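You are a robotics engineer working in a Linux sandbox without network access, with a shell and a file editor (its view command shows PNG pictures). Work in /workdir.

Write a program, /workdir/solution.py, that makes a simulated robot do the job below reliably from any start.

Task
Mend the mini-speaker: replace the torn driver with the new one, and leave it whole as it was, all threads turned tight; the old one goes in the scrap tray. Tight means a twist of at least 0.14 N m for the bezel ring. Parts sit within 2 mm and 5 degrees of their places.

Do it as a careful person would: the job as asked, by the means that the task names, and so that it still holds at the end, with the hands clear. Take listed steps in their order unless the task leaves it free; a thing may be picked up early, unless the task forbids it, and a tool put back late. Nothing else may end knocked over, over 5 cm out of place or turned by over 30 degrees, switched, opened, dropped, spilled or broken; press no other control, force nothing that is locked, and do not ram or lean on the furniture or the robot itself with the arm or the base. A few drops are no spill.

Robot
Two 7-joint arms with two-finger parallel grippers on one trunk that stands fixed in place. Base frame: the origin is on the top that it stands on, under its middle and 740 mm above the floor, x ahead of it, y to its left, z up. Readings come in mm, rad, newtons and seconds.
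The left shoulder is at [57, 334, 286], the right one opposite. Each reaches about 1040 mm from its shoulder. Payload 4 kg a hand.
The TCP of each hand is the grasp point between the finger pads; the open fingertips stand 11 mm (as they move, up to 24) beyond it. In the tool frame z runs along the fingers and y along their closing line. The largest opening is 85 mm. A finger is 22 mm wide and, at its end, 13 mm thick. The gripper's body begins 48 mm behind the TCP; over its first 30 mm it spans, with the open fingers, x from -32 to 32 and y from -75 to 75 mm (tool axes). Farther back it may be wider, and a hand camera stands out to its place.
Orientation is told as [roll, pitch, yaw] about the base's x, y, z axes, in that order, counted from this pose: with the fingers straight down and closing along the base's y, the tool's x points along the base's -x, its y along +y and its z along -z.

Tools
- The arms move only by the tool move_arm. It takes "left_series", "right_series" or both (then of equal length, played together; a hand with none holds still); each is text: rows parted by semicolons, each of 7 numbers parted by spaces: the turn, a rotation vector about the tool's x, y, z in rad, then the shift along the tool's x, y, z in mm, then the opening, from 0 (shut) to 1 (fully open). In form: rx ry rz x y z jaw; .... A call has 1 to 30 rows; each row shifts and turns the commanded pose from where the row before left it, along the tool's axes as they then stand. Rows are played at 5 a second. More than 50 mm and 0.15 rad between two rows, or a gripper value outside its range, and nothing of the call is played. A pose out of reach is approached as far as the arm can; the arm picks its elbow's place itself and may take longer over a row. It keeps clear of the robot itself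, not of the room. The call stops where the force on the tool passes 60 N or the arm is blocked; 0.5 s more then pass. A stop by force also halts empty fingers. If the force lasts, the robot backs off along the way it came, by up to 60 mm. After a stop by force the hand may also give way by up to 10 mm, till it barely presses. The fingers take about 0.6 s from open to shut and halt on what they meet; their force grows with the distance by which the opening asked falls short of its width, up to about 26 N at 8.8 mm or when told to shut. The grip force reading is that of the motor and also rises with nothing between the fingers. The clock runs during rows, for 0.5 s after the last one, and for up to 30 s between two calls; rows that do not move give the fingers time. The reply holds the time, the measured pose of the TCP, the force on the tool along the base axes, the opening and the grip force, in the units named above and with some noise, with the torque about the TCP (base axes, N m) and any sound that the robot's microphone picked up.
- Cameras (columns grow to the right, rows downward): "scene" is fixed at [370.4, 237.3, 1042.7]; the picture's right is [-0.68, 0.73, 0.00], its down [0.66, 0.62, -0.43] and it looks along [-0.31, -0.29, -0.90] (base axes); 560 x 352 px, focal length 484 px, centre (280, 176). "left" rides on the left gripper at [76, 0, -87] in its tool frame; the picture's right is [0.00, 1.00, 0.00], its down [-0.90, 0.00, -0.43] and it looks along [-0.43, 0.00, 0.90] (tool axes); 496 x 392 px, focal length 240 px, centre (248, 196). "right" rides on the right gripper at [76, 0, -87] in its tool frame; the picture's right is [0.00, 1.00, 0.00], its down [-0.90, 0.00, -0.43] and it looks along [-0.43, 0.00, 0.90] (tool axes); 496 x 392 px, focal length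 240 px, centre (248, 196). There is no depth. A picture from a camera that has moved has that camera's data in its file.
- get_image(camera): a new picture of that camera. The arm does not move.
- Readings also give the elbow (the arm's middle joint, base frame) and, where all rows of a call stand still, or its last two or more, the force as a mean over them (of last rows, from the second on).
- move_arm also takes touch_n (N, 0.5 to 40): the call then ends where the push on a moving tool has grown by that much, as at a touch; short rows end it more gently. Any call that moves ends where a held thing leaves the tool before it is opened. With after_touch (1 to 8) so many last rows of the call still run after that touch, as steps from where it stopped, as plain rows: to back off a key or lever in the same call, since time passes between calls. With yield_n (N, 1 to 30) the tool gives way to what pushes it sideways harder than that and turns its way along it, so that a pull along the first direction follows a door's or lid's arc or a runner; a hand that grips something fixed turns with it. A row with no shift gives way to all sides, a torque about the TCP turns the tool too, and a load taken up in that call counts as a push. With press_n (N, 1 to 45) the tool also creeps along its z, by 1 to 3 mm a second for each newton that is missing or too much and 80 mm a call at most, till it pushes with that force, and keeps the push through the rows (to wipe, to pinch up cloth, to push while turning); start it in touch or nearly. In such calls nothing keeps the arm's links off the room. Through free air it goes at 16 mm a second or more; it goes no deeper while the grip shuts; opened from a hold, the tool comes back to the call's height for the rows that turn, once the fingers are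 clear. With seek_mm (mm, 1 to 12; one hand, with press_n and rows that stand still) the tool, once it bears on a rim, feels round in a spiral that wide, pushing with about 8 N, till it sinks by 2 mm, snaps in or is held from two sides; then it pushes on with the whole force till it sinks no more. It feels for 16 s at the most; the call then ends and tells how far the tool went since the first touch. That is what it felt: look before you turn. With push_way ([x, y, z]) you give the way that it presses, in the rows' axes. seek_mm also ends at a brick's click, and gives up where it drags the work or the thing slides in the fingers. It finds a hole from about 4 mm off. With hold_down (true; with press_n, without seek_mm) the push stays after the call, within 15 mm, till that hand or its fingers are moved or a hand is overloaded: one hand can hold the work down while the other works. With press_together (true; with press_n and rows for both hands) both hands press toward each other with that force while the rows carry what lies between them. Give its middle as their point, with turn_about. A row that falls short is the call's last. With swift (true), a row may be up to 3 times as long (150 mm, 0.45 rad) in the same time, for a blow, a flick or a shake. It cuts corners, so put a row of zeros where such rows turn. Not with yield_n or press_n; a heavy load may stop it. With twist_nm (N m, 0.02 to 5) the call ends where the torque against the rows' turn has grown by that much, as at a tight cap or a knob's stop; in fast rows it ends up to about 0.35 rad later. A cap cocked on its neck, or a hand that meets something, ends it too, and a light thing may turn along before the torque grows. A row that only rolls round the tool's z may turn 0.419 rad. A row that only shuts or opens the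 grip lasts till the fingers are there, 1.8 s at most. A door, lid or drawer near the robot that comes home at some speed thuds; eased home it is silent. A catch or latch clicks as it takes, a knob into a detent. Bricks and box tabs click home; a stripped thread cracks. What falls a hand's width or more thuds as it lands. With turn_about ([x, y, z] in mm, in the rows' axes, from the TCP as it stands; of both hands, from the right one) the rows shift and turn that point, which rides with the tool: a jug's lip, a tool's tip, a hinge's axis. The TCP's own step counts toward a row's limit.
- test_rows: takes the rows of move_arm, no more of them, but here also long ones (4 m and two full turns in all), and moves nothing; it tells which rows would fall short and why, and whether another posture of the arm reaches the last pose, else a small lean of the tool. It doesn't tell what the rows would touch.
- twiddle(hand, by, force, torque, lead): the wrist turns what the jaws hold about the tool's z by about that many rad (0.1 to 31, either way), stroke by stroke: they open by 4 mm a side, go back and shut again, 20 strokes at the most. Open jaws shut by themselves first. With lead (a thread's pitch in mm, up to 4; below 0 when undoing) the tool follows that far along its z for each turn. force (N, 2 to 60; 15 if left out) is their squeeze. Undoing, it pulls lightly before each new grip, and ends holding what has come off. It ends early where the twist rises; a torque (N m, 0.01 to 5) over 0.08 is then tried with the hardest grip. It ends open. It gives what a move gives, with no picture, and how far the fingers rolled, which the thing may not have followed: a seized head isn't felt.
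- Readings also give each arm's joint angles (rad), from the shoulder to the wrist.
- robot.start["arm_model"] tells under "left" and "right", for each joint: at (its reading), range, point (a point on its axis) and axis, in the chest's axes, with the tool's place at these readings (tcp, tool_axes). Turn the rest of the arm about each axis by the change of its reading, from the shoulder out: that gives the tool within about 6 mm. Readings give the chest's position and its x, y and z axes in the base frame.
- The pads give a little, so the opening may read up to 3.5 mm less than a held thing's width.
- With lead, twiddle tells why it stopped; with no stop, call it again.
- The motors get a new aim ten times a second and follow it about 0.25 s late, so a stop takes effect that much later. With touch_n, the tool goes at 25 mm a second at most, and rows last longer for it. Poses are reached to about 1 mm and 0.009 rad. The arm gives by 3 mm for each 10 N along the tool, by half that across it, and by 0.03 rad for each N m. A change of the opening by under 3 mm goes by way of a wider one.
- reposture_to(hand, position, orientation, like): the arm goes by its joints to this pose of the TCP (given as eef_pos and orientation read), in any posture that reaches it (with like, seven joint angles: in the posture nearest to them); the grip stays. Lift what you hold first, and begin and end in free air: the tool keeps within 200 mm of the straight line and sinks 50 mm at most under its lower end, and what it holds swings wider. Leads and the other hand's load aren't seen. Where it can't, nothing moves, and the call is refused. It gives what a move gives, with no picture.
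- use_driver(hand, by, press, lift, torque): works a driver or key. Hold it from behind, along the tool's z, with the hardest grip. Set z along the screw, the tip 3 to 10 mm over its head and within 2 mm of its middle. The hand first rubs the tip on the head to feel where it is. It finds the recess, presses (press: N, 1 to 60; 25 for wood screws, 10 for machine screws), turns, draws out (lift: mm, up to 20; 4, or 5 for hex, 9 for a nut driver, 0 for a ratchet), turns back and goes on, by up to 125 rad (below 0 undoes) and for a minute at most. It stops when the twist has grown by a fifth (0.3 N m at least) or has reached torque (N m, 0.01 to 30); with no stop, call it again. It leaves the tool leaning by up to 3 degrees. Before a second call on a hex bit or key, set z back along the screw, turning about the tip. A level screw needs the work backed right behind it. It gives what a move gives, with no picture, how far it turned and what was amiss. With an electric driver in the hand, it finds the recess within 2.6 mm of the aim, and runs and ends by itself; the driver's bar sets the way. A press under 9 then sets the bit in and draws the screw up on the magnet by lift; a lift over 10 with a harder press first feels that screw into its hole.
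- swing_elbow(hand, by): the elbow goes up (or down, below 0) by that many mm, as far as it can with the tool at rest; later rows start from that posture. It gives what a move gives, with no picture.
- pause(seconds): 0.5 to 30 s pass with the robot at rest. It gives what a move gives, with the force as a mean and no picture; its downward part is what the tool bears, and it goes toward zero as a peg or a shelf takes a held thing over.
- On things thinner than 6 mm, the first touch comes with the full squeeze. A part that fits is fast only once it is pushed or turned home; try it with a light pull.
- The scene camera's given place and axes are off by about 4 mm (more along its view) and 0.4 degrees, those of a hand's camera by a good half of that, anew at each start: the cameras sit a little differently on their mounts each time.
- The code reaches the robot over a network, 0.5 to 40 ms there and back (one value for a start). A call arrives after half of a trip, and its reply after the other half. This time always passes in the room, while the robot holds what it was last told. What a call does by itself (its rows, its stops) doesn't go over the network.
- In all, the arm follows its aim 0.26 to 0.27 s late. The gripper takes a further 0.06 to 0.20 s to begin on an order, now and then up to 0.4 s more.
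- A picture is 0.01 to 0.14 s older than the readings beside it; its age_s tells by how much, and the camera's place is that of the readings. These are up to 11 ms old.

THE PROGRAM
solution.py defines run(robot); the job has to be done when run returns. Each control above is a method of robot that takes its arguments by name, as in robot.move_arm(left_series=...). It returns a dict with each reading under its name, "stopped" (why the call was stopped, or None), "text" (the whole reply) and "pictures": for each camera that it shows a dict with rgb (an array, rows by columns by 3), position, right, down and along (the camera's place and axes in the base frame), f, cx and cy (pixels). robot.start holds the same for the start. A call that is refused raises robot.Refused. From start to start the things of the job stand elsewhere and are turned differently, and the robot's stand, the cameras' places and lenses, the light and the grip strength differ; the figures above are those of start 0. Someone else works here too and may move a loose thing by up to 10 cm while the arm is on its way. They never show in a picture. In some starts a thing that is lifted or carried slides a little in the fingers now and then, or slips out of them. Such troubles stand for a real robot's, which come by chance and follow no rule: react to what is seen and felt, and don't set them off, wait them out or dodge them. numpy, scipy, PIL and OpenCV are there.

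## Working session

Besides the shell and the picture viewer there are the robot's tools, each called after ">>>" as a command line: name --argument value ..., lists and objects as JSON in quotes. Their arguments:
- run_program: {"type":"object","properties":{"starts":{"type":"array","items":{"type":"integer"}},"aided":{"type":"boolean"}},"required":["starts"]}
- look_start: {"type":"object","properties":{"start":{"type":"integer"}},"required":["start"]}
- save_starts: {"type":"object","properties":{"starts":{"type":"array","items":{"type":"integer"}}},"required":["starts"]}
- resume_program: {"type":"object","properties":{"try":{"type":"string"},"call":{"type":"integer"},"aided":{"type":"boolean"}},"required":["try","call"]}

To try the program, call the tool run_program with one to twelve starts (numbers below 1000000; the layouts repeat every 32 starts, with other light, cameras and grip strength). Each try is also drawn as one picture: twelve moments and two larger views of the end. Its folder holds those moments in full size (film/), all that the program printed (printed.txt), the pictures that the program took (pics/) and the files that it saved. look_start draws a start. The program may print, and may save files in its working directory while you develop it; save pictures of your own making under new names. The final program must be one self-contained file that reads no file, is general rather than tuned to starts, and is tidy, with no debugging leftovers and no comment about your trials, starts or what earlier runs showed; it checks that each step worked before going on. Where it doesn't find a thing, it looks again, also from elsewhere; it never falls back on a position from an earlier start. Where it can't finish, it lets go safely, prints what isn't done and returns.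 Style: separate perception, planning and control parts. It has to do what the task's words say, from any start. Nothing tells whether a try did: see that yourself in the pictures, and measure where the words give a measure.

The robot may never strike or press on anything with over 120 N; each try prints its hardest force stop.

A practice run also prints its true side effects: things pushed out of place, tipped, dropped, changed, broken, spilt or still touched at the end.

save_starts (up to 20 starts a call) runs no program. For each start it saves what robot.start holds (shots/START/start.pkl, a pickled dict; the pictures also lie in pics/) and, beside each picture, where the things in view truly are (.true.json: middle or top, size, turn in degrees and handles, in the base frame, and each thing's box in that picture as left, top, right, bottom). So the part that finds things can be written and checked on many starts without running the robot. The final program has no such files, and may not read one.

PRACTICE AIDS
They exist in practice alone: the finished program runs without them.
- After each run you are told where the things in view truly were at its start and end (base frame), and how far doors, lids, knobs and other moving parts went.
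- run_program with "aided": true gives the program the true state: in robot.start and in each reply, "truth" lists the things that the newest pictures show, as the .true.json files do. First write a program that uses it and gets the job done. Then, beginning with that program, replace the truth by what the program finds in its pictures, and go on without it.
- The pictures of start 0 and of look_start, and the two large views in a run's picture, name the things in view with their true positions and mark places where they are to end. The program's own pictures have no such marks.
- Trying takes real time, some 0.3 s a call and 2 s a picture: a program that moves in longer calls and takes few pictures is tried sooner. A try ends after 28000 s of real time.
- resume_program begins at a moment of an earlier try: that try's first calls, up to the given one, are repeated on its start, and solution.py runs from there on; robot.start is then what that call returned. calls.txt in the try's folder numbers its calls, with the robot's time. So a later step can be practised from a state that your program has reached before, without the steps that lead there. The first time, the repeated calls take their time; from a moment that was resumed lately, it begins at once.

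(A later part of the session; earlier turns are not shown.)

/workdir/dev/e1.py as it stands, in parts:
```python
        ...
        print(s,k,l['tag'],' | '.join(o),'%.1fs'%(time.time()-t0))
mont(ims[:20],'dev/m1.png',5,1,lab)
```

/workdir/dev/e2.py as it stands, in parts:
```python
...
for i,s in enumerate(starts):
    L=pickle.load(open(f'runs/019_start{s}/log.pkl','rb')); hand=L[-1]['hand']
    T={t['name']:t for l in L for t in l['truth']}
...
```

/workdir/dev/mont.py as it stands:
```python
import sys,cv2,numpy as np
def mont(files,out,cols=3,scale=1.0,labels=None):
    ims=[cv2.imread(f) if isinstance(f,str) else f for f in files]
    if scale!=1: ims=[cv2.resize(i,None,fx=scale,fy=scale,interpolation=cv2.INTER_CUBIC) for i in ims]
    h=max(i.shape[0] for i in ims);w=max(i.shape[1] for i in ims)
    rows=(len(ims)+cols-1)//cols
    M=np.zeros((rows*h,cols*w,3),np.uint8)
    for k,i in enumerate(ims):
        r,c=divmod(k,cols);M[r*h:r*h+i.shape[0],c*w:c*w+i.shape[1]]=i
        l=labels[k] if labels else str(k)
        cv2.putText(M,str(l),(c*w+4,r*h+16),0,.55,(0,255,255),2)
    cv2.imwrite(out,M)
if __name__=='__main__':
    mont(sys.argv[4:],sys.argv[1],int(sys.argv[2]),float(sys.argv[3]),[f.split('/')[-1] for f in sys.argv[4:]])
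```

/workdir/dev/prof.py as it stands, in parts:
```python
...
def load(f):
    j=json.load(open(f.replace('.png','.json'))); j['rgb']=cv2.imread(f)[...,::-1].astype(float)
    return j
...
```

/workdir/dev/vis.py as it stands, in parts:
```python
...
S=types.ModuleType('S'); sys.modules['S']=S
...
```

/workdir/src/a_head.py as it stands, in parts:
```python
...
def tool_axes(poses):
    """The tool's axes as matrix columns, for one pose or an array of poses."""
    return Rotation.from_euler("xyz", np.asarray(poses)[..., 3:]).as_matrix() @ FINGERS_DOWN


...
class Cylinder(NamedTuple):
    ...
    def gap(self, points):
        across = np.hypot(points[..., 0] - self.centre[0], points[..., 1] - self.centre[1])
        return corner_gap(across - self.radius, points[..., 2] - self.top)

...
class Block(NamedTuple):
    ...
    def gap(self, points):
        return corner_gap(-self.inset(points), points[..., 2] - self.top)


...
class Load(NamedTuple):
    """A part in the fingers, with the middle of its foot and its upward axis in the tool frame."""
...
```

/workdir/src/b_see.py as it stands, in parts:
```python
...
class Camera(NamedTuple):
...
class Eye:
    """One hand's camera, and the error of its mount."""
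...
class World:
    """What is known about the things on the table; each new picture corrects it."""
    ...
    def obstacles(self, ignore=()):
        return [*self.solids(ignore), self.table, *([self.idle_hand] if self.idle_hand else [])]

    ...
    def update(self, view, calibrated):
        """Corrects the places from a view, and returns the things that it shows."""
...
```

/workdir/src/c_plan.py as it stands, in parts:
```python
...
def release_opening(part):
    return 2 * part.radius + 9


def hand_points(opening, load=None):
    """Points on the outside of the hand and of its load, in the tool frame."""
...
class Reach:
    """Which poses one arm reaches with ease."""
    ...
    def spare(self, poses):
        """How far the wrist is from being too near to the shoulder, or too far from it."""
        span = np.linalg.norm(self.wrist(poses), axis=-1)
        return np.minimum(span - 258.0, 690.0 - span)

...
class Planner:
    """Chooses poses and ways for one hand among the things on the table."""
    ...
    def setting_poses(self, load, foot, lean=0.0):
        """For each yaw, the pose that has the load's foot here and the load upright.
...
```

```bash
cd /workdir && cat src/c_plan.py src/d_arm.py
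```

```text
# =============================================================================
# Planning
# =============================================================================

MARGIN = 10.0         # room that is wanted between hand and surroundings
LEAST_MARGIN = 2.0    # room without which a pose is not used
YAW_STEP = math.pi / 18
TURNING_OPENING = 49.0   # the fingertips then stand on the ring's top face


def grip_opening(part):
    return 2 * part.radius + 16


def release_opening(part):
    return 2 * part.radius + 9


def hand_points(opening, load=None):
    """Points on the outside of the hand and of its load, in the tool frame."""
    clouds = []
    for box in hand_boxes(opening):
        spacing = 13.0 if box[2][0] > -80 else 26.0
        ticks = [np.linspace(lo, hi, int(math.ceil((hi - lo) / spacing)) + 1) for lo, hi in box]
        grid = np.array(list(itertools.product(*ticks)))
        on_face = np.isclose(grid[:, :, None], np.array(box, float)).any(axis=2)
        clouds.append(grid[on_face.sum(axis=1) >= 2])
    if load:
        clouds.append(load.rims(np.linspace(0, load.part.height, 4)))
    return np.vstack(clouds)


def between(start, end, shift, turn):
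    """Poses from start (left out) to end in equal steps of at most this shift and turn."""
    change = end - start
    count = max(1, math.ceil(max(np.linalg.norm(change[:3]) / shift,
                                 np.linalg.norm(change[3:]) / turn)))
    return start + np.arange(1, count + 1)[:, None] / count * change


class Reach:
    """Which poses one arm reaches with ease."""

    def __init__(self, start, hand):
        self.side = 1 if hand == "left" else -1
        self.shoulder = np.add(start["arm_model"][hand]["point"][1], start["chest position"])

    def wrist(self, poses):
        return poses[..., :3] - WRIST_LENGTH * tool_axes(poses)[..., 2] - self.shoulder

    def bearing(self, poses):
        wrist = self.wrist(poses)
        return np.arctan2(wrist[..., 1], wrist[..., 0])

    def spare(self, poses):
        """How far the wrist is from being too near to the shoulder, or too far from it."""
        span = np.linalg.norm(self.wrist(poses), axis=-1)
        return np.minimum(span - 258.0, 690.0 - span)

    def yaws(self, xy):
        """The yaws at this place that leave the last joint well inside its range."""
        bearing = self.bearing(pose_at(xy, 0, 0))
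        low, high = sorted(bearing + self.side * np.array([0.45, 5.0]))
        return np.arange(math.ceil(low / YAW_STEP), math.floor(high / YAW_STEP) + 1) * YAW_STEP

    def unwrap(self, pose, last_joint):
        """The same pose, with the yaw counted as the last joint is wound."""
        rough = self.bearing(pose) + self.side * (math.pi - last_joint)
        return np.append(pose[:5], rough + wrapped(pose[5] - rough))


class Planner:
    """Chooses poses and ways for one hand among the things on the table."""

    def __init__(self, reach, world):
        self.reach = reach
        self.world = world

    def room(self, poses, points, ignore=()):
        """For each pose, how far the points stay from all that is not to be touched."""
        poses = np.atleast_2d(poses)
        cloud = np.einsum("nij,kj->nki", tool_axes(poses), points) + poses[:, None, :3]
        gaps = [solid.gap(cloud).min(axis=1) for solid in self.world.obstacles(ignore)]
        return np.min(gaps + [self.reach.spare(poses) + MARGIN], axis=0)

    def column_room(self, poses, rise, points, ignore=()):
        """The same, for hands that go straight up from these poses by rise."""
        lifts = np.linspace(0, rise, int(rise // 25) + 2)
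        return np.min([self.room(raised(poses, lift), points, ignore) for lift in lifts], axis=0)

    def route(self, start, goal, points, ignore=()):
        """The shortest of a family of ways (up, across, down) that keeps its distance."""
        ends = self.room([start, goal], points, ignore)
        wanted = min(MARGIN, ends.min() - 1.0)
        best_room, best_way = -math.inf, None
        for way in sorted(self.ways(start, goal), key=self.way_cost):
            poses = np.vstack([between(a, b, 12.0, 0.15) for a, b in zip(way, way[1:])])
            room = self.room(poses[::4], points, ignore).min()
            if room > best_room:
                room = self.room(poses, points, ignore).min()
            if room > best_room:
                best_room, best_way = room, way
            if room >= wanted:
                break
        if best_room < min(LEAST_MARGIN, wanted):
            raise Trouble("there is no free way for the hand")
        return [b for a, b in zip(best_way, best_way[1:]) if not np.allclose(a, b, atol=1e-3)]

    @staticmethod
    def ways(start, goal):
        base = max(start[2], goal[2])
        middle = (start + goal) / 2
        corners = [middle[:2] + [ahead, 0] for ahead in (45, 90, 140)]
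        corners += [np.array([x, 0.0]) for x in (140, 190) if start[1] * goal[1] < 0]
        for z in [base] + [z for z in (75, 105, 135, 170, 220, 330) if z > base + 5]:
            up, over = at_height(start, z), at_height(goal, z)
            yield [start, up, over, goal]
            yield [start, up, np.append(up[:3], over[3:]), over, goal]
            yield [start, up, np.append(over[:3], up[3:]), over, goal]
            for xy in corners:
                leaving, arriving = np.r_[xy, up[2:]], np.r_[xy, over[2:]]
                yield [start, up, (leaving + arriving) / 2, over, goal]
                yield [start, up, leaving, arriving, over, goal]

    @staticmethod
    def way_cost(way):
        steps = np.abs(np.diff(way, axis=0))
        return np.hypot(steps[:, 0], steps[:, 1]).sum() + 2 * steps[:, 2].sum() + 10 * len(way)

    def best_pose(self, poses, room, cost, what):
        """The cheapest of the poses, where lack of room counts as cost."""
        if room.max() < LEAST_MARGIN:
            raise Trouble(f"the hand has no room to {what}")
        cost = cost + 0.6 * np.maximum(MARGIN - room, 0) + 0.03 * np.maximum(30 - room, 0)
        return poses[np.where(room < LEAST_MARGIN, math.inf, cost).argmin()]

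    def view_cost(self, poses, target, rise):
        """A cost for poses from above which the camera would see the target badly."""
        eyes = raised(poses, rise)[:, :3] + tool_axes(poses) @ [76.0, 0.0, -87.0]
        rim = Cylinder(target, 25.0, target[2]).top_rim()[::2]
        shares = np.linspace(0.1, 1.0, 12)[:, None, None, None]
        rays = rim + shares * (eyes[:, None] - rim)
        hidden = np.min([solid.gap(rays).min(axis=0) for solid in ROBOT_BODY], axis=0) < 2
        return 6.0 * hidden.mean(axis=1)

    def grip_pose(self, part, foot, yaw, ignore, leans=(0.0, 0.17, -0.17, 0.34, -0.34)):
        """How to grip a part whose foot is here, best at about this yaw."""
        poses = np.array([pose_at(foot, foot[2] + part.tips + 11 * abs(lean), y, pitch=lean)
                          for y in self.reach.yaws(foot) for lean in leans])
        poses[:, :3] -= tip_length(2 * part.radius) * tool_axes(poses)[..., 2]
        room = self.column_room(poses, 60.0, hand_points(grip_opening(part)), ignore)
        cost = 0.3 * np.abs(poses[:, 5] - yaw) + 20 * np.abs(poses[:, 4]) \
            + self.view_cost(poses, foot + [0, 0, part.height], 60.0)
        return self.best_pose(poses, room, cost, f"grip the {part.name}")

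    def setting_poses(self, load, foot, lean=0.0):
        """For each yaw, the pose that has the load's foot here and the load upright.

        With a lean, the load's top leans away from the arm's shoulder by that much."""
        pitch = math.atan2(load.axis[0], -load.axis[2])
        outward = self.reach.bearing(pose_at(foot, 0, 0))
        poses = np.array([pose_at(foot, foot[2], yaw, -lean * math.sin(outward - yaw),
                                  pitch + lean * math.cos(outward - yaw))
                          for yaw in self.reach.yaws(foot)])
        poses[:, :3] -= tool_axes(poses) @ load.foot
        return poses

    def setting_room(self, poses, load, ignore=()):
        return self.column_room(poses, 50.0, hand_points(release_opening(load.part), load), ignore)

    def seating_pose(self, load, foot, yaw):
        """How to set the load on the speaker, best at about this yaw."""
        poses = self.setting_poses(load, foot)
        cost = 0.3 * np.abs(poses[:, 5] - yaw) \
            + self.view_cost(poses, np.append(foot[:2], SHOULDER_HEIGHT), 55.0)
        room = self.column_room(poses, 50.0, hand_points(release_opening(load.part)), [SPEAKER])
        return self.best_pose(poses, room, cost, f"put the {load.part.name} on")

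    def aside_pose(self, load, near, yaw, also_for=None):
        """How to lay the load on a bare spot of the table near a place."""
        spots = grid_around(*WORK_AREA, 10.0).reshape(-1, 2)
        feet = np.column_stack([spots, np.zeros(len(spots))])
        space = np.min([self.world.table.bare_radius(feet)]
                       + [solid.gap(feet) for solid in self.world.solids()], axis=0)
        space -= load.part.radius
        upright = np.column_stack([spots, np.zeros((len(spots), 4))])
        spare = np.min([reach.spare(raised(upright, 25.0))
                        for reach in (self.reach, also_for or self.reach)], axis=0)
        cost = np.linalg.norm(spots - near[:2], axis=1) + 2.5 * np.maximum(50 - space, 0) \
            + np.maximum(50 - spare, 0)
        usable = np.flatnonzero((space > 15) & (spare > 0))
        for index in usable[np.argsort(cost[usable])][:40]:
            poses = self.setting_poses(load, feet[index])
            room = self.setting_room(poses, load)
            if (room > MARGIN).sum() >= 3:
                return self.best_pose(poses, room, 0.3 * np.abs(poses[:, 5] - yaw), "let go")
        raise Trouble(f"there is no bare spot for the {load.part.name}")

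    def scrap_pose(self, load, yaw):
        """How to lay the load in the tray: in its middle and upright, as far as the arm allows."""
        tray = self.world.tray
        spots = grid_around(tray.centre, 24.0, 12.0).reshape(-1, 2)
        spots = spots[tray.inset(spots) > TRAY_WALL + load.part.radius + 6]
        poses, cost = [], []
        for spot, lean in itertools.product(spots, (0.0, 0.08, 0.16, 0.24, 0.32, 0.42)):
            foot = np.append(spot, TRAY_FLOOR + load.part.radius * lean)
            some = self.setting_poses(load, foot, lean)[::2]
            some = some[self.reach.spare(some) > 0]
            poses.extend(some)
            cost.extend(0.08 * distance(spot, tray.centre) + 12 * lean
                        + 0.3 * np.abs(some[:, 5] - yaw))
        if not poses:
            raise Trouble("the tray is out of reach")
        cheapest = np.argsort(cost)[:250]
        poses, cost = np.array(poses)[cheapest], np.array(cost)[cheapest]
        return self.best_pose(poses, self.setting_room(poses, load), cost, "reach into the tray")

    def turning_range(self, xy):
        """The widest range of yaws through which the fingertips can turn the ring here."""
        yaws = self.reach.yaws(xy)
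        poses = np.array([pose_at(xy, SPEAKER.height + tip_length(TURNING_OPENING), yaw)
                          for yaw in yaws])
        free = self.column_room(poses, 20.0, hand_points(TURNING_OPENING), [SPEAKER]) > 6.0
        runs, count = ndimage.label(free)
        if not count:
            return yaws[0], yaws[0]
        widest = yaws[runs == 1 + np.bincount(runs)[1:].argmax()]
        return widest[0], widest[-1]

    def roomier_place(self, foot):
        """A place close by where the speaker's ring turns through a wide range; None if here."""
        best, best_score = None, min(np.ptp(self.turning_range(foot)), 2.2)
        if best_score >= 2.2:
            return None
        for reach, angle in itertools.product((20.0, 30.0, 40.0), np.arange(12) * math.pi / 6):
            place = foot + reach * np.array([math.cos(angle), math.sin(angle), 0.0])
            space = min(solid.gap(place) for solid in self.world.obstacles([SPEAKER]))
            if space > SPEAKER.radius + 8:
                score = min(np.ptp(self.turning_range(place)), 3.2) - 0.02 * reach
                if score > best_score:
                    best, best_score = place, score
        return best


# =============================================================================
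# Control
# =============================================================================

STIFFNESS = 2.5   # N for each mm that the tool is sent into what it touches


class Readings:
    """Makes the robot's calls and keeps their newest readings."""

    def __init__(self, robot):
        self.robot = robot
        self.values = dict(robot.start)

    def call(self, name, **arguments):
        reply = getattr(self.robot, name)(**arguments)
        self.values.update(reply)
        return reply["stopped"]


class Arm:
    """Moves one arm and its fingers."""

    def __init__(self, readings, hand):
        self.readings = readings
        self.hand = hand
        self.reach = Reach(readings.robot.start, hand)
        self.jaw = FULL_OPENING   # the opening that is asked for
        self.load = None
        self.resisted = False     # whether the last turn ended at its twist

    def read(self, name):
        return self.readings.values[f"{self.hand}_{name}"]

    @property
    def pose(self):
        pose = np.array([*self.read("eef_pos"), *self.read("orientation")], float)
        return self.reach.unwrap(pose, self.read("joint angles")[6])

    @property
    def opening(self):
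        return self.read("width")

    @property
    def push(self):
        """The force with which the tool bears on what is under it."""
        return self.read("wrist_force")[2]

    def play(self, steps, **options):
        """Plays steps (turn and shift in the tool's axes); tells why they were stopped, if so."""
        jaw = min(self.jaw / FULL_OPENING, 1.0)
        rows = [" ".join(f"{value:.4f}" for value in (*step, jaw)) for step in steps]
        for first in range(0, len(rows), 30):
            series = {f"{self.hand}_series": "; ".join(rows[first:first + 30])}
            stopped = self.readings.call("move_arm", **series, **options)
            if stopped:
                return stopped
        return None

    def move(self, goal, shift=40.0, still=0, **options):
        """Goes straight to the goal, then stands for so many rows."""
        start = self.pose
        poses = np.vstack([start, between(start, goal, shift, 0.14)])
        axes = tool_axes(poses)
        turns = Rotation.from_matrix(axes[:-1].transpose(0, 2, 1) @ axes[1:]).as_rotvec()
        shifts = np.einsum("nji,nj->ni", axes[:-1], np.diff(poses[:, :3], axis=0))
        return self.play([*np.hstack([turns, shifts]), *np.zeros((still, 6))], **options)

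    def travel(self, goal, shift=40.0, still=0):
        """Goes to the goal through free air and makes sure that it got there."""
        for _ in range(3):
            if self.move(goal, shift, still):
                raise Trouble(f"the {self.hand} arm met something on its way")
            error = self.pose - goal
            if np.linalg.norm(error[:3]) < 7 and np.abs(error[3:]).max() < 0.04:
                return
        raise Trouble(f"the {self.hand} arm cannot reach where it should")

    def home_in(self, goal, tolerance=0.45):
        """Corrects the pose until it is right; tells whether it touched something."""
        for _ in range(8):
            if np.linalg.norm((self.pose - goal) * [1, 1, 0.5, 25, 25, 5]) < tolerance:
                break
            if self.move(goal, touch_n=4):
                return True
        return False

    def feel_down(self, line, lowest, step=3.0):
        """Sinks along the vertical through a pose until it touches; tells whether it did."""
        while self.pose[2] > lowest + 0.7:
            z = self.pose[2]
            if self.move(at_height(line, max(z - step, lowest)), touch_n=3) or self.push > 3:
                return True
            if self.pose[2] > z + 3 * step:
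                raise Trouble(f"the {self.hand} arm cannot sink")
        return False

    def ease_up(self, line, rise):
        """Rises along the vertical through a pose, in steps that keep close to it."""
        for z in np.linspace(0, rise, math.ceil(rise / 6) + 1)[1:] + self.pose[2]:
            if self.move(at_height(line, z), shift=3.0):
                raise Trouble(f"the {self.hand} hand is caught")

    def press(self, force):
        """Bears down with about this force, by pushing against the arm's own give."""
        for _ in range(4):
            missing = force - self.push
            if abs(missing) < 2.0:
                break
            rows = math.ceil(abs(missing) / STIFFNESS / 2)
            self.play([[0, 0, 0, 0, 0, missing / STIFFNESS / rows]] * rows)

    def lift_off(self):
        rise = max(self.push, 0.0) / STIFFNESS + 12.0
        rows = math.ceil(rise / 4)
        self.play([[0, 0, 0, 0, 0, -rise / rows]] * rows)

    def turn(self, angle, step, twist=None):
        """Turns about the vertical as a ring on its thread does; returns how far it got."""
        if abs(angle) < 0.05:
            return 0.0
        before, rows = self.pose[5], math.ceil(abs(angle) / step)
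        row = [0, 0, -angle / rows, 0, 0, -angle / rows * THREAD_PITCH / (2 * math.pi)]
        stopped = self.play([row] * rows, **({"twist_nm": twist} if twist else {}))
        self.resisted = bool(stopped) and "torque" in stopped
        return self.pose[5] - before

    def set_jaw(self, opening):
        self.jaw = opening
        self.play(np.zeros((1, 6)))

    def picture(self):
        return self.readings.robot.get_image(camera=self.hand)["pictures"][self.hand]
```

```bash
cd /workdir && cat src/e_job.py; cat dev/vis.py; ls runs dev; cat runs/020_start8/notes.txt
```

```text
class Slipped(Trouble):
    """The part that should be in the fingers is not."""


class Worker:
    """Looks, picks and places with one hand, while the other waits out of the way."""

    HOVER = 50.0   # how far over a part the hand stops to look at it

    def __init__(self, robot):
        readings = Readings(robot)
        self.arms = {hand: Arm(readings, hand) for hand in ("left", "right")}
        self.eyes = {hand: Eye(robot.start, hand) for hand in self.arms}
        self.world = World()
        self.view = self.load_view = None
        self.take(max(self.arms.values(), key=lambda arm: arm.reach.side * arm.pose[1]))

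    # ----- choosing the hand

    def take(self, arm):
        self.arm, self.eye = arm, self.eyes[arm.hand]
        self.other = next(other for other in self.arms.values() if other is not arm)
        self.planner = Planner(arm.reach, self.world)
        idle = self.other.pose[:3]
        self.world.idle_hand = Rod(idle + [0, 0, 80], idle + [0, 0, WRIST_LENGTH], 95.0)

    def park(self):
        side = self.arm.reach.side
        self.go(pose_at((420.0, 300.0 * side), 420.0, side * math.pi / 2))

    def change_hands(self):
        self.park()
        self.take(self.other)

    def ease(self, arm, things):
        """How much reach the arm has to spare for all these things.

        Over the speaker the hand must be upright; elsewhere it may lean to reach farther in."""
        spares = []
        for thing in things:
            place = self.world.tray.centre if thing is TRAY else self.world.places[thing]
            spare = arm.reach.spare(pose_at(place, 40.0, 0.0))
            spares.append(spare + {SPEAKER: 0.0, TRAY: 125.0}.get(thing, 60.0))
        return min(spares)

    def choose_hand(self, *things, enough=0.0):
        """Changes hands if only the other reaches these things; tells whether one does."""
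        for thing in things:
            self.find(thing)
        own, other = self.ease(self.arm, things), self.ease(self.other, things)
        if own < enough and other > max(own, 0.0):
            self.change_hands()
        return max(own, other) > 0

    # ----- moving and looking

    def go(self, goal, ignore=()):
        arm = self.arm
        points = hand_points(arm.opening, arm.load)
        for pose in self.planner.route(arm.pose, goal, points, ignore):
            arm.travel(pose, 30.0 if arm.load else 40.0)
            self.check_grip()
        if arm.read("elbow")[2] < 430:
            arm.readings.call("swing_elbow", hand=arm.hand, by=120)

    def check_grip(self):
        load = self.arm.load
        if load and self.arm.opening < load.width - 12:
            self.arm.load = None
            raise Slipped(f"the {load.part.name} slipped from the fingers")

    def look(self):
        """Takes a picture, corrects the world by it and returns the things that it shows."""
        self.arm.play(np.zeros((1, 6)))
        self.check_grip()
        self.view, self.load_view = self.eye.views(self.arm.picture(), self.arm.opening,
                                                   self.arm.load)
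        return self.world.update(self.view, self.eye.calibrated)

    def lookouts(self):
        """Poses from which the table can be overlooked, the nearer side first."""
        side = math.copysign(1.0, self.arm.pose[1])
        yaw = 0.3 * self.arm.reach.side
        for x, y, z, pitch in ((250, 110, 315, 0.5), (250, -110, 315, 0.5), (330, 0, 320, 0.3),
                               (170, 0, 260, 0.4)):
            yield pose_at((x, side * y), z, yaw, pitch=pitch)

    def knows(self, thing):
        return (self.world.tray if thing is TRAY else self.world.places[thing]) is not None

    def find(self, thing):
        """Looks for a thing from one lookout after the other, unless its place is known."""
        for lookout in self.lookouts():
            if self.knows(thing):
                return
            self.go(lookout)
            self.look()
        if not self.knows(thing):
            raise Trouble(f"the {getattr(thing, 'name', thing)} was not found")

    def survey(self):
        self.change_hands()
        for lookout in list(self.lookouts())[:2]:
            self.go(lookout)
            self.look()

    def calibrate(self, part):
        """Looks at a part from several sides and heights to learn how the camera is mounted."""
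        for _ in range(4):
            sightings = []
            for rise, share in ((115, 0.0), (115, 1.0), (45, 1.0), (45, 0.5), (45, 0.0)):
                self.find(part)
                foot = self.world.places[part]
                poses = np.array([pose_at(foot, self.world.height_of(part) + rise, yaw)
                                  for yaw in self.arm.reach.yaws(foot)])
                poses = poses[self.planner.room(poses, hand_points(self.arm.opening)) > 6]
                if len(poses):
                    self.go(poses[round(share * (len(poses) - 1))])
                    if part in self.look():
                        sightings.append((self.view, self.world.places[part]))
            if len(sightings) >= 3 and self.eye.calibrate(sightings, self.world.shape_of(part),
                                                          0.0, self.world.solids([part])):
                return
        raise Trouble("the hand's camera could not be calibrated")

    def hover_over(self, thing, plan):
        """Goes to the pose that plan gives for the thing's place, until it is seen to be there."""
        for _ in range(6):
            self.find(thing)
            place = self.world.places[thing]
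            self.go(plan(place))
            if thing not in self.look():
                self.world.places[thing] = None
            elif distance(self.world.places[thing], place) < 6:
                return self.world.places[thing]
        raise Trouble(f"the {thing.name} could not be seen from close by")

    # ----- picking

    def pick(self, part):
        """Grips a part, on the speaker or on the table, and lifts it clear."""
        arm, world = self.arm, self.world
        holder = SPEAKER if part in world.stack else part
        height = part.seat if holder is not part else 0.0
        leans = (0.0,) if holder is SPEAKER else (0.0, 0.17, -0.17, 0.34, -0.34)
        if not self.eye.calibrated:
            self.calibrate(holder)

        def grip_at(place):
            foot = np.append(place[:2], height)
            return self.planner.grip_pose(part, foot, arm.pose[5], [holder], leans)

        arm.set_jaw(grip_opening(part))
        place = self.hover_over(holder, lambda place: raised(grip_at(place), self.HOVER))
        grip = grip_at(place)
        self.go(raised(grip, self.HOVER))
        if arm.move(raised(grip, 3.0), touch_n=5) or arm.home_in(grip):
            arm.travel(raised(grip, self.HOVER))
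            raise Slipped(f"the fingers met something beside the {part.name}")
        arm.set_jaw(0.0)
        pose = arm.pose
        if abs(arm.opening - 2 * part.radius) > 3.5:
            arm.set_jaw(grip_opening(part))
            arm.travel(raised(grip, self.HOVER))
            raise Slipped(f"the fingers did not close on the {part.name}")
        axes = tool_axes(pose)
        foot = (np.append(place[:2], height) - pose[:3]) @ axes
        arm.load = Load(part, foot * [1, 0, 1], axes[2] * [1, 0, 1], arm.opening)
        if holder is part:
            del world.places[part]
        else:
            world.stack.remove(part)
        arm.ease_up(grip, 6.0 if holder is part else part.lead_in + 4)
        self.check_grip()

    # ----- placing

    def let_go(self):
        """Opens the fingers around the load and draws them up and away from it."""
        arm = self.arm
        part, pose = arm.load.part, arm.pose
        foot = pose[:3] + tool_axes(pose) @ arm.load.foot
        arm.set_jaw(release_opening(part))
        arm.load = None
        arm.ease_up(pose, part.height - part.tips + 2)
        return foot

    def set_down(self, pose):
        """Lowers the load until it stands, about at this pose, and lets go of it."""
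        arm = self.arm
        self.go(raised(pose, 12.0))
        if not arm.feel_down(pose, pose[2] - 4.0, step=4.0):
            self.check_grip()
        return self.let_go()

    def lay_aside(self, also_for=None):
        arm, part = self.arm, self.arm.load.part
        pose = self.planner.aside_pose(arm.load, arm.pose, arm.pose[5], also_for)
        foot = self.set_down(pose)
        self.world.places[part] = foot * [1, 1, 0]
        self.go(raised(pose, self.HOVER))
        if part not in self.look():
            self.world.places[part] = None

    def lay_in_tray(self):
        arm, world = self.arm, self.world
        for _ in range(4):
            self.find(TRAY)
            before = world.tray
            pose = self.planner.scrap_pose(arm.load, arm.pose[5])
            self.go(raised(pose, 75.0))
            if TRAY not in self.look():
                world.tray = None
            elif distance(world.tray.centre, before.centre) < 8:
                self.set_down(pose)
                self.go(raised(pose, 65.0))
                self.look()
                return
        raise Trouble("the tray could not be seen from close by")

    def seat(self):
        """Lowers the load into its seat on the speaker."""
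        arm, world, part = self.arm, self.world, self.arm.load.part

        def pose_over(place):
            return self.planner.seating_pose(arm.load, np.append(place[:2], part.seat), arm.pose[5])

        rise = 75.0 if part is RING else 55.0
        for _ in range(4):
            place = self.hover_over(SPEAKER, lambda place: raised(pose_over(place), rise))
            load, quality = measure_load(self.load_view, arm.load)
            note("load", part.name, arm.load.foot, load.foot, arm.load.axis, load.axis, quality)
            pose = pose_over(place)
            self.go(raised(pose, part.lead_in + 12), [SPEAKER])
            arm.home_in(raised(pose, part.lead_in + 3))
            arm.feel_down(pose, pose[2] - 4.0)
            note("seat", part.name, arm.pose[:3] - pose[:3], arm.push)
            self.check_grip()
            if arm.pose[2] < pose[2] + 1.8:
                self.let_go()
                world.stack.append(part)
                self.go(raised(pose, self.HOVER), [SPEAKER])
                self.look()
                return
            arm.ease_up(pose, pose[2] + part.lead_in + 4 - arm.pose[2])
        raise Trouble(f"the {part.name} does not go into its seat")

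    # ----- turning the ring

    def touch_ring(self, sense):
        """Sets the fingertips on the ring for a stroke (sense 1 unscrews, -1 screws down).

        Returns the height of the ring's top and the turn that there is room for."""
        arm = self.arm
        tips = tip_length(TURNING_OPENING)

        def stroke_start(place):
            low, high = self.planner.turning_range(place)
            return pose_at(place, SPEAKER.height + tips + 18.0, low if sense > 0 else high)

        self.choose_hand(SPEAKER)
        arm = self.arm
        if not self.eye.calibrated:
            self.calibrate(SPEAKER)
        if arm.jaw != TURNING_OPENING:
            arm.set_jaw(TURNING_OPENING)
        place = self.hover_over(SPEAKER, stroke_start)
        room = np.ptp(self.planner.turning_range(place))
        if room < 0.3:
            raise Trouble("the hand has no room to turn the ring")
        line = at_height(stroke_start(place), SPEAKER.height + place[2] + tips)
        self.go(raised(line, 15.0), [SPEAKER])
        if not arm.home_in(raised(line, 3.0)) and not arm.feel_down(line, line[2] - 6.0, 2.0):
            raise Trouble("the fingertips do not find the ring")
        arm.press(LIGHT_PRESS)
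        note("ring", place, arm.pose[2] - tips, room, arm.push)
        return arm.pose[2] - tips, room


LIGHT_PRESS = 14.0
FIRM_PRESS = 33.0
SNUG_TWIST = 0.09
TIGHT_TWIST = 0.22


class Repair:
    """The steps of the job, in their order."""

    def __init__(self, robot):
        self.worker = Worker(robot)
        self.world = self.worker.world
        self.tight_height = None

    def steps(self):
        worker = self.worker
        return [("find the parts", self.prepare),
                ("unscrew the bezel ring", self.unscrew),
                ("take off the bezel ring", lambda: self.bring(RING, worker.lay_aside)),
                ("take off the mesh cap", lambda: self.bring(CAP, worker.lay_aside)),
                ("scrap the torn driver", lambda: self.bring(TORN_DRIVER, worker.lay_in_tray)),
                ("fit the new driver", lambda: self.bring(NEW_DRIVER, worker.seat)),
                ("fit the mesh cap", lambda: self.bring(CAP, worker.seat)),
                ("fit the bezel ring", lambda: self.bring(RING, worker.seat)),
                ("screw the bezel ring tight", self.screw_tight)]

    def prepare(self):
        worker = self.worker
        worker.survey()
        worker.choose_hand(SPEAKER, NEW_DRIVER, TRAY, enough=25.0)
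        worker.calibrate(SPEAKER)
        worker.look()
        place = worker.planner.roomier_place(self.world.places[SPEAKER] * [1, 1, 0])
        note("hand", worker.arm.hand, "mount", worker.eye.error, "shift to", place)
        if place is not None:
            worker.pick(SPEAKER)
            poses = worker.planner.setting_poses(worker.arm.load, place)
            pose = poses[np.abs(poses[:, 5] - worker.arm.pose[5]).argmin()]
            worker.arm.travel(raised(pose, 5.0), 10.0)
            worker.arm.feel_down(pose, pose[2] - 3.0)
            self.world.places[SPEAKER] = worker.let_go() * [1, 1, 0]
            worker.arm.travel(raised(pose, 42.0))

    def bring(self, part, deliver):
        worker = self.worker
        for _ in range(5):
            try:
                worker.pick(part)
                deliver()
                return
            except Slipped as slip:
                note("slipped", slip)
                if part not in self.world.stack and part not in self.world.places:
                    self.world.places[part] = None
        raise Trouble(f"the {part.name} could not be held")

    def unscrew(self):
        worker, turned = self.worker, 0.0
        for _ in range(30):
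            height, room = worker.touch_ring(1)
            arm = worker.arm
            self.tight_height = self.tight_height or height
            if height < self.tight_height + 0.3:
                arm.press(FIRM_PRESS)
                turned = arm.turn(min(room, 0.8), 0.14)
                room -= turned
                arm.press(LIGHT_PRESS)
            turned += arm.turn(min(room, THREAD_LENGTH + 0.6 - turned), 0.2)
            note("turned", turned, arm.pose[2] - tip_length(TURNING_OPENING), arm.read("moment"))
            arm.lift_off()
            if turned > THREAD_LENGTH + 0.4:
                return
        raise Trouble("the ring does not come loose")

    def screw_tight(self):
        worker, snug, firm_stops = self.worker, False, 0
        for _ in range(30):
            height, room = worker.touch_ring(-1)
            arm = worker.arm
            if snug:
                arm.press(FIRM_PRESS)
                turned = arm.turn(-min(room, 1.0), 0.04, TIGHT_TWIST)
            else:
                turned = arm.turn(-room, 0.2, SNUG_TWIST)
            note("turned", turned, arm.resisted, arm.read("moment"), height - self.tight_height)
            firm_stops += snug and arm.resisted
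            snug = snug or arm.resisted
            arm.lift_off()
            if firm_stops == 2:
                return
        raise Trouble("the ring does not get tight")

    def withdraw(self):
        worker = self.worker
        worker.go(raised(worker.arm.pose, 40.0))
        worker.look()


def run(robot):
    repair = Repair(robot)
    steps = repair.steps()
    try:
        while steps:
            steps[0][1]()
            note("done", steps.pop(0)[0])
    except (Trouble, robot.Refused) as trouble:
        print(f"Stopped: {trouble}. Not done: {'; '.join(name for name, _ in steps)}.")
    else:
        repair.withdraw()
import sys,json,cv2,numpy as np,pickle,time,importlib
sys.path.insert(0,'/workdir/dev'); sys.path.insert(0,'/workdir')
from mont import mont
import types
S=types.ModuleType('S'); sys.modules['S']=S
import glob
exec(compile(''.join(open(f).read() for f in sorted(glob.glob('/workdir/src/[a-e]_*.py'))),'src','exec'),S.__dict__)
np.set_printoptions(precision=2,suppress=True,linewidth=200)
def loadpic(f):
    j=json.load(open(f.replace('.png','.json'))); j['rgb']=cv2.imread(f)[...,::-1].copy(); return j
def draw(rgb,view,shape,foot,scale=3,half=66,turn=np.eye(3),solids=(),gamma=.7):
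    im=cv2.resize((255*(rgb[...,::-1]/255.)**gamma).astype('uint8'),None,fx=scale,fy=scale,interpolation=cv2.INTER_CUBIC)
    im[cv2.resize(view.clear,None,fx=scale,fy=scale,interpolation=0)==0]//=np.array([1,2,2],'uint8')
    for rim in shape.rims:
        t=S.trace_rim(view,shape,rim,foot,1.5,solids,turn)
        for p in view.camera.project(foot+t.offsets@turn.T): cv2.circle(im,tuple(((p+.5)*scale).astype(int)),1,(0,255,255),-1)
        for p in t.pixels: cv2.circle(im,tuple(((p+.5)*scale).astype(int)),1,(0,0,255),-1)
    c=((view.camera.project(foot+turn@[0,0,shape.rims[0].height])+.5)*scale).astype(int); h=half*scale
    im=cv2.copyMakeBorder(im,h,h,h,h,0); c=np.clip(c,0,[496*scale,392*scale])
    return im[c[1]:c[1]+2*h,c[0]:c[0]+2*h]
dev:
build.sh
collect1.py
e1.py
e2.py
hooks.py
last.sh
lay.py
lib0.py
m1.png
m2.png
mont.py
ov.py
prof.py
t1.py
t10.py
t11.py
t12.py
t13.py
t2.py
t3.py
t4.py
t5.py
t6.py
t7.py
t8.py
t9.py
vis.py

runs:
002_start1
004_start8
005_start8
006_start8
007_start8
008_start8
009_start8
010_start8
011_start3
011_start8
012_start8
013_start8
014_start8
015_start8
016_start8
017_start8
018_start8
019_start0
019_start10
019_start14
019_start6
020_start8
   7.5 look 0 spea [150.3 -37.8  -0. ] err [ 1.3 -1.8] new  [ 131.9 -206.2    1.7] err [ 1.9 -1.2] tray [122. 108.]
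  13.6 look 1 spea [149.2 -37.5  -0.8] err [ 0.2 -1.5] new  [ 130.2 -207.    -2.7] err [ 0.2 -2. ] tray [121. 108.]
  18.9 look 2 spea [148.6 -37.8   0.3] err [-0.4 -1.8] tray [120. 108.]
  28.2 look 3 spea [147.7 -36.8   0.9] err [-1.3 -0.8] new  [ 129.2 -204.7    2.5] err [-0.8  0.3] tray [119. 109.]
  31.0 look 4 spea [148.  -36.6   1.3] err [-1.  -0.6] new  [ 130.2 -202.7    4. ] err [0.2 2.3] tray [119. 108.]
  36.9 look 5 spea [149.1 -36.5   1. ] err [ 0.1 -0.5]
  42.4 look 6 spea [148.4 -37.6   1.3] err [-0.6 -1.6]
  43.7 look 7 spea [148.5 -36.9   0. ] err [-0.5 -0.9]
  43.7 hand left mount [ 0.52 -0.87  0.77  0.   -0.    0.  ] shift to None
  43.7 done find the parts
  47.5 look 8 spea [148.6 -37.1   0.1] err [-0.4 -1.1]
  54.9 ring [148.61 -37.12   0.12] 75.45 4.36 14.30
  67.1 turned 4.36 76.25 [0.14, 0.1, -0.02]
  77.4 look 9 spea [147.8 -38.9   1.1] err [-0.2 -0.9]
  87.9 ring [147.77 -38.9    1.11] 76.65 4.36 13.60
  92.8 turned 8.72 77.55 [0.21, 0.05, -0.02]
 103.1 look 10 spea [147.8 -39.4   1.9] err [-0.2 -0.4]
 114.8 ring [147.79 -39.39   1.95] 77.45 4.36 14.60
 119.9 turned 13.09 78.45 [0.22, 0.01, -0.02]
 130.2 look 11 spea [145.4 -41.2   3.3] err [-0.6 -1.2]
 139.8 ring [145.43 -41.2    3.27] 78.65 4.36 12.30
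 142.1 turned 14.80 78.35 [0.24, 0.15, -0.06]
 143.4 done unscrew the bezel ring
 147.2 look 12 spea [145.5 -41.7   2.8] err [-0.5 -0.7] new  [ 130.2 -206.     0. ] err [ 0.2 -1. ] tray [120. 106.]
 177.0 look 13 spea [145.5 -42.   -0. ] err [-0.5 -1. ] new  [ 130.2 -205.8    0. ] err [ 0.2 -0.8] beze [ 230.6 -110.9    0. ] err [-0.4 -0.9]
 177.0 done take off the bezel ring
 181.8 look 14 spea [145.5 -41.9  -0. ] err [-0.5 -0.9] new  [ 130. -206.    0.] err [-0. -1.] beze [ 230.3 -110.8    0. ] err [-0.7 -0.8] tray [119. 108.]
 202.3 look 15 spea [145.6 -41.9  -0. ] err [-0.4 -0.9] beze [ 230.8 -111.     0. ] err [-0.2 -1. ] mesh [239.9  -0.1  -0. ] err [-0.1 -1.1]
 202.3 done take off the mesh cap
 206.8 look 16 spea [145.6 -42.   -0. ] err [-0.4 -1. ] new  [ 130.1 -206.     0. ] err [ 0.1 -1. ] beze [ 230.2 -110.6    0. ] err [-0.8 -0.6] mesh [239.6   0.   -0. ] err [-0.4 -1. ] tray [120. 105.]
 217.7 TROUBLE the hand has no room to reach into the tray ['<lambda>', 'bring', 'lay_in_tray', 'scrap_pose', 'best_pose']
```

```bash
cd /workdir && ls runs/020_start8 && cat > dev/replay.py <<'EOF'
from vis import *
def replay(folder,upto=None,start=None):
    L=pickle.load(open(folder+'/log.pkl','rb')); n=int(folder.rstrip('/').split('start')[-1])%32
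    st=pickle.load(open(f'shots/{n}/start.pkl','rb'))
    w=S.World(); P={p.name:p for p in (S.RING,S.CAP,S.NEW_DRIVER,S.TORN_DRIVER,S.SPEAKER)}
    views=[]
    for e in L[:upto]:
        eye=S.Eye(st,e['hand']); eye.in_tool=S.Camera(*e['in_tool']); eye.error=e['error']; eye.calibrated=e['calibrated']
        ld=e['load'] and S.Load(P[e['load'][0]],*e['load'][1:])
        w.stack=[P[k] for k in e['stack']]; w.places={P[k]:v for k,v in e['before'].items()}
        v,lv=eye.views(e['pic'],e['opening'],ld); seen=w.update(v,eye.calibrated); views.append((v,lv,ld,seen))
    return L,st,w,views
EOF
cat > dev/e3.py <<'EOF'
from replay import *
L,st,w,views=replay('runs/020_start8')
pl=S.Planner(S.Reach(st,'left'),w)
ld=S.Load(S.TORN_DRIVER,np.array([0,0,38.5]),np.array([0,0,-1.]),46.5)
print(w.tray)
poses=pl.setting_poses(ld,np.append(w.tray.centre,4.0))[::3]
pts=S.hand_points(S.release_opening(ld.part),ld)
cloud=np.einsum("nij,kj->nki", S.tool_axes(poses), pts) + poses[:, None, :3]
for s in w.obstacles(): print(type(s).__name__, s.gap(cloud).min(axis=1))
print(pl.reach.spare(poses))
T=w.table
im=np.dstack([T.bare*255,T.covered*255,T.explained*255]).astype('uint8'); d=np.clip(128+T.depth*3,0,255).astype('uint8')
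cv2.imwrite('dev/m1.png',cv2.resize(np.hstack([im,np.dstack([d]*3)])[::-1],None,fx=3,fy=3,interpolation=0))
EOF
python3 dev/e3.py
```

```text
calls.txt
film
film.png
log.pkl
notes.txt
pics
printed.txt
solution.py
trace.txt
Tray(centre=array([120., 105.]), size=(130.0, 100.0), turn=np.float64(1.5707963267948966), top=28.0)
Cylinder [54.43 53.47 67.69 63.55 66.58 54.29 54.43 53.47 71.65]
Block [27.07 28.44 39.94  2.05  0.5  41.67 27.07 28.44 39.94]
Rod [76.03 74.39 53.03 38.56 49.99 75.31 76.03 74.39 68.32]
Cylinder [ 84.36  98.48 116.   114.54 106.16 113.22 105.53 115.45 116.  ]
Cylinder [316.78 320.43 319.97 293.77 284.76 285.91 296.69 320.43 320.08]
Cylinder [77.59 58.78 59.55 58.87 58.72 51.31 58.9  58.78 59.55]
Cylinder [241.87 228.84 229.73 233.54 209.58 206.74 222.09 228.84 229.73]
Cylinder [181.3  165.66 155.25 155.54 163.02 141.18 140.29 161.1  155.25]
Cylinder [111.95 111.64  97.95  93.85  93.7  103.74 108.55 110.29  97.95]
Tray [ 4.2  15.54 15.63  7.84  0.54  0.63  4.2  15.54 15.63]
TableMap [-25.66 -25.66 -25.66 -25.66 -25.66 -25.66 -25.66 -25.66 -25.66]
[-12.53 -12.53 -12.53 -12.53 -12.53 -12.53 -12.53 -12.53 -12.53]
```

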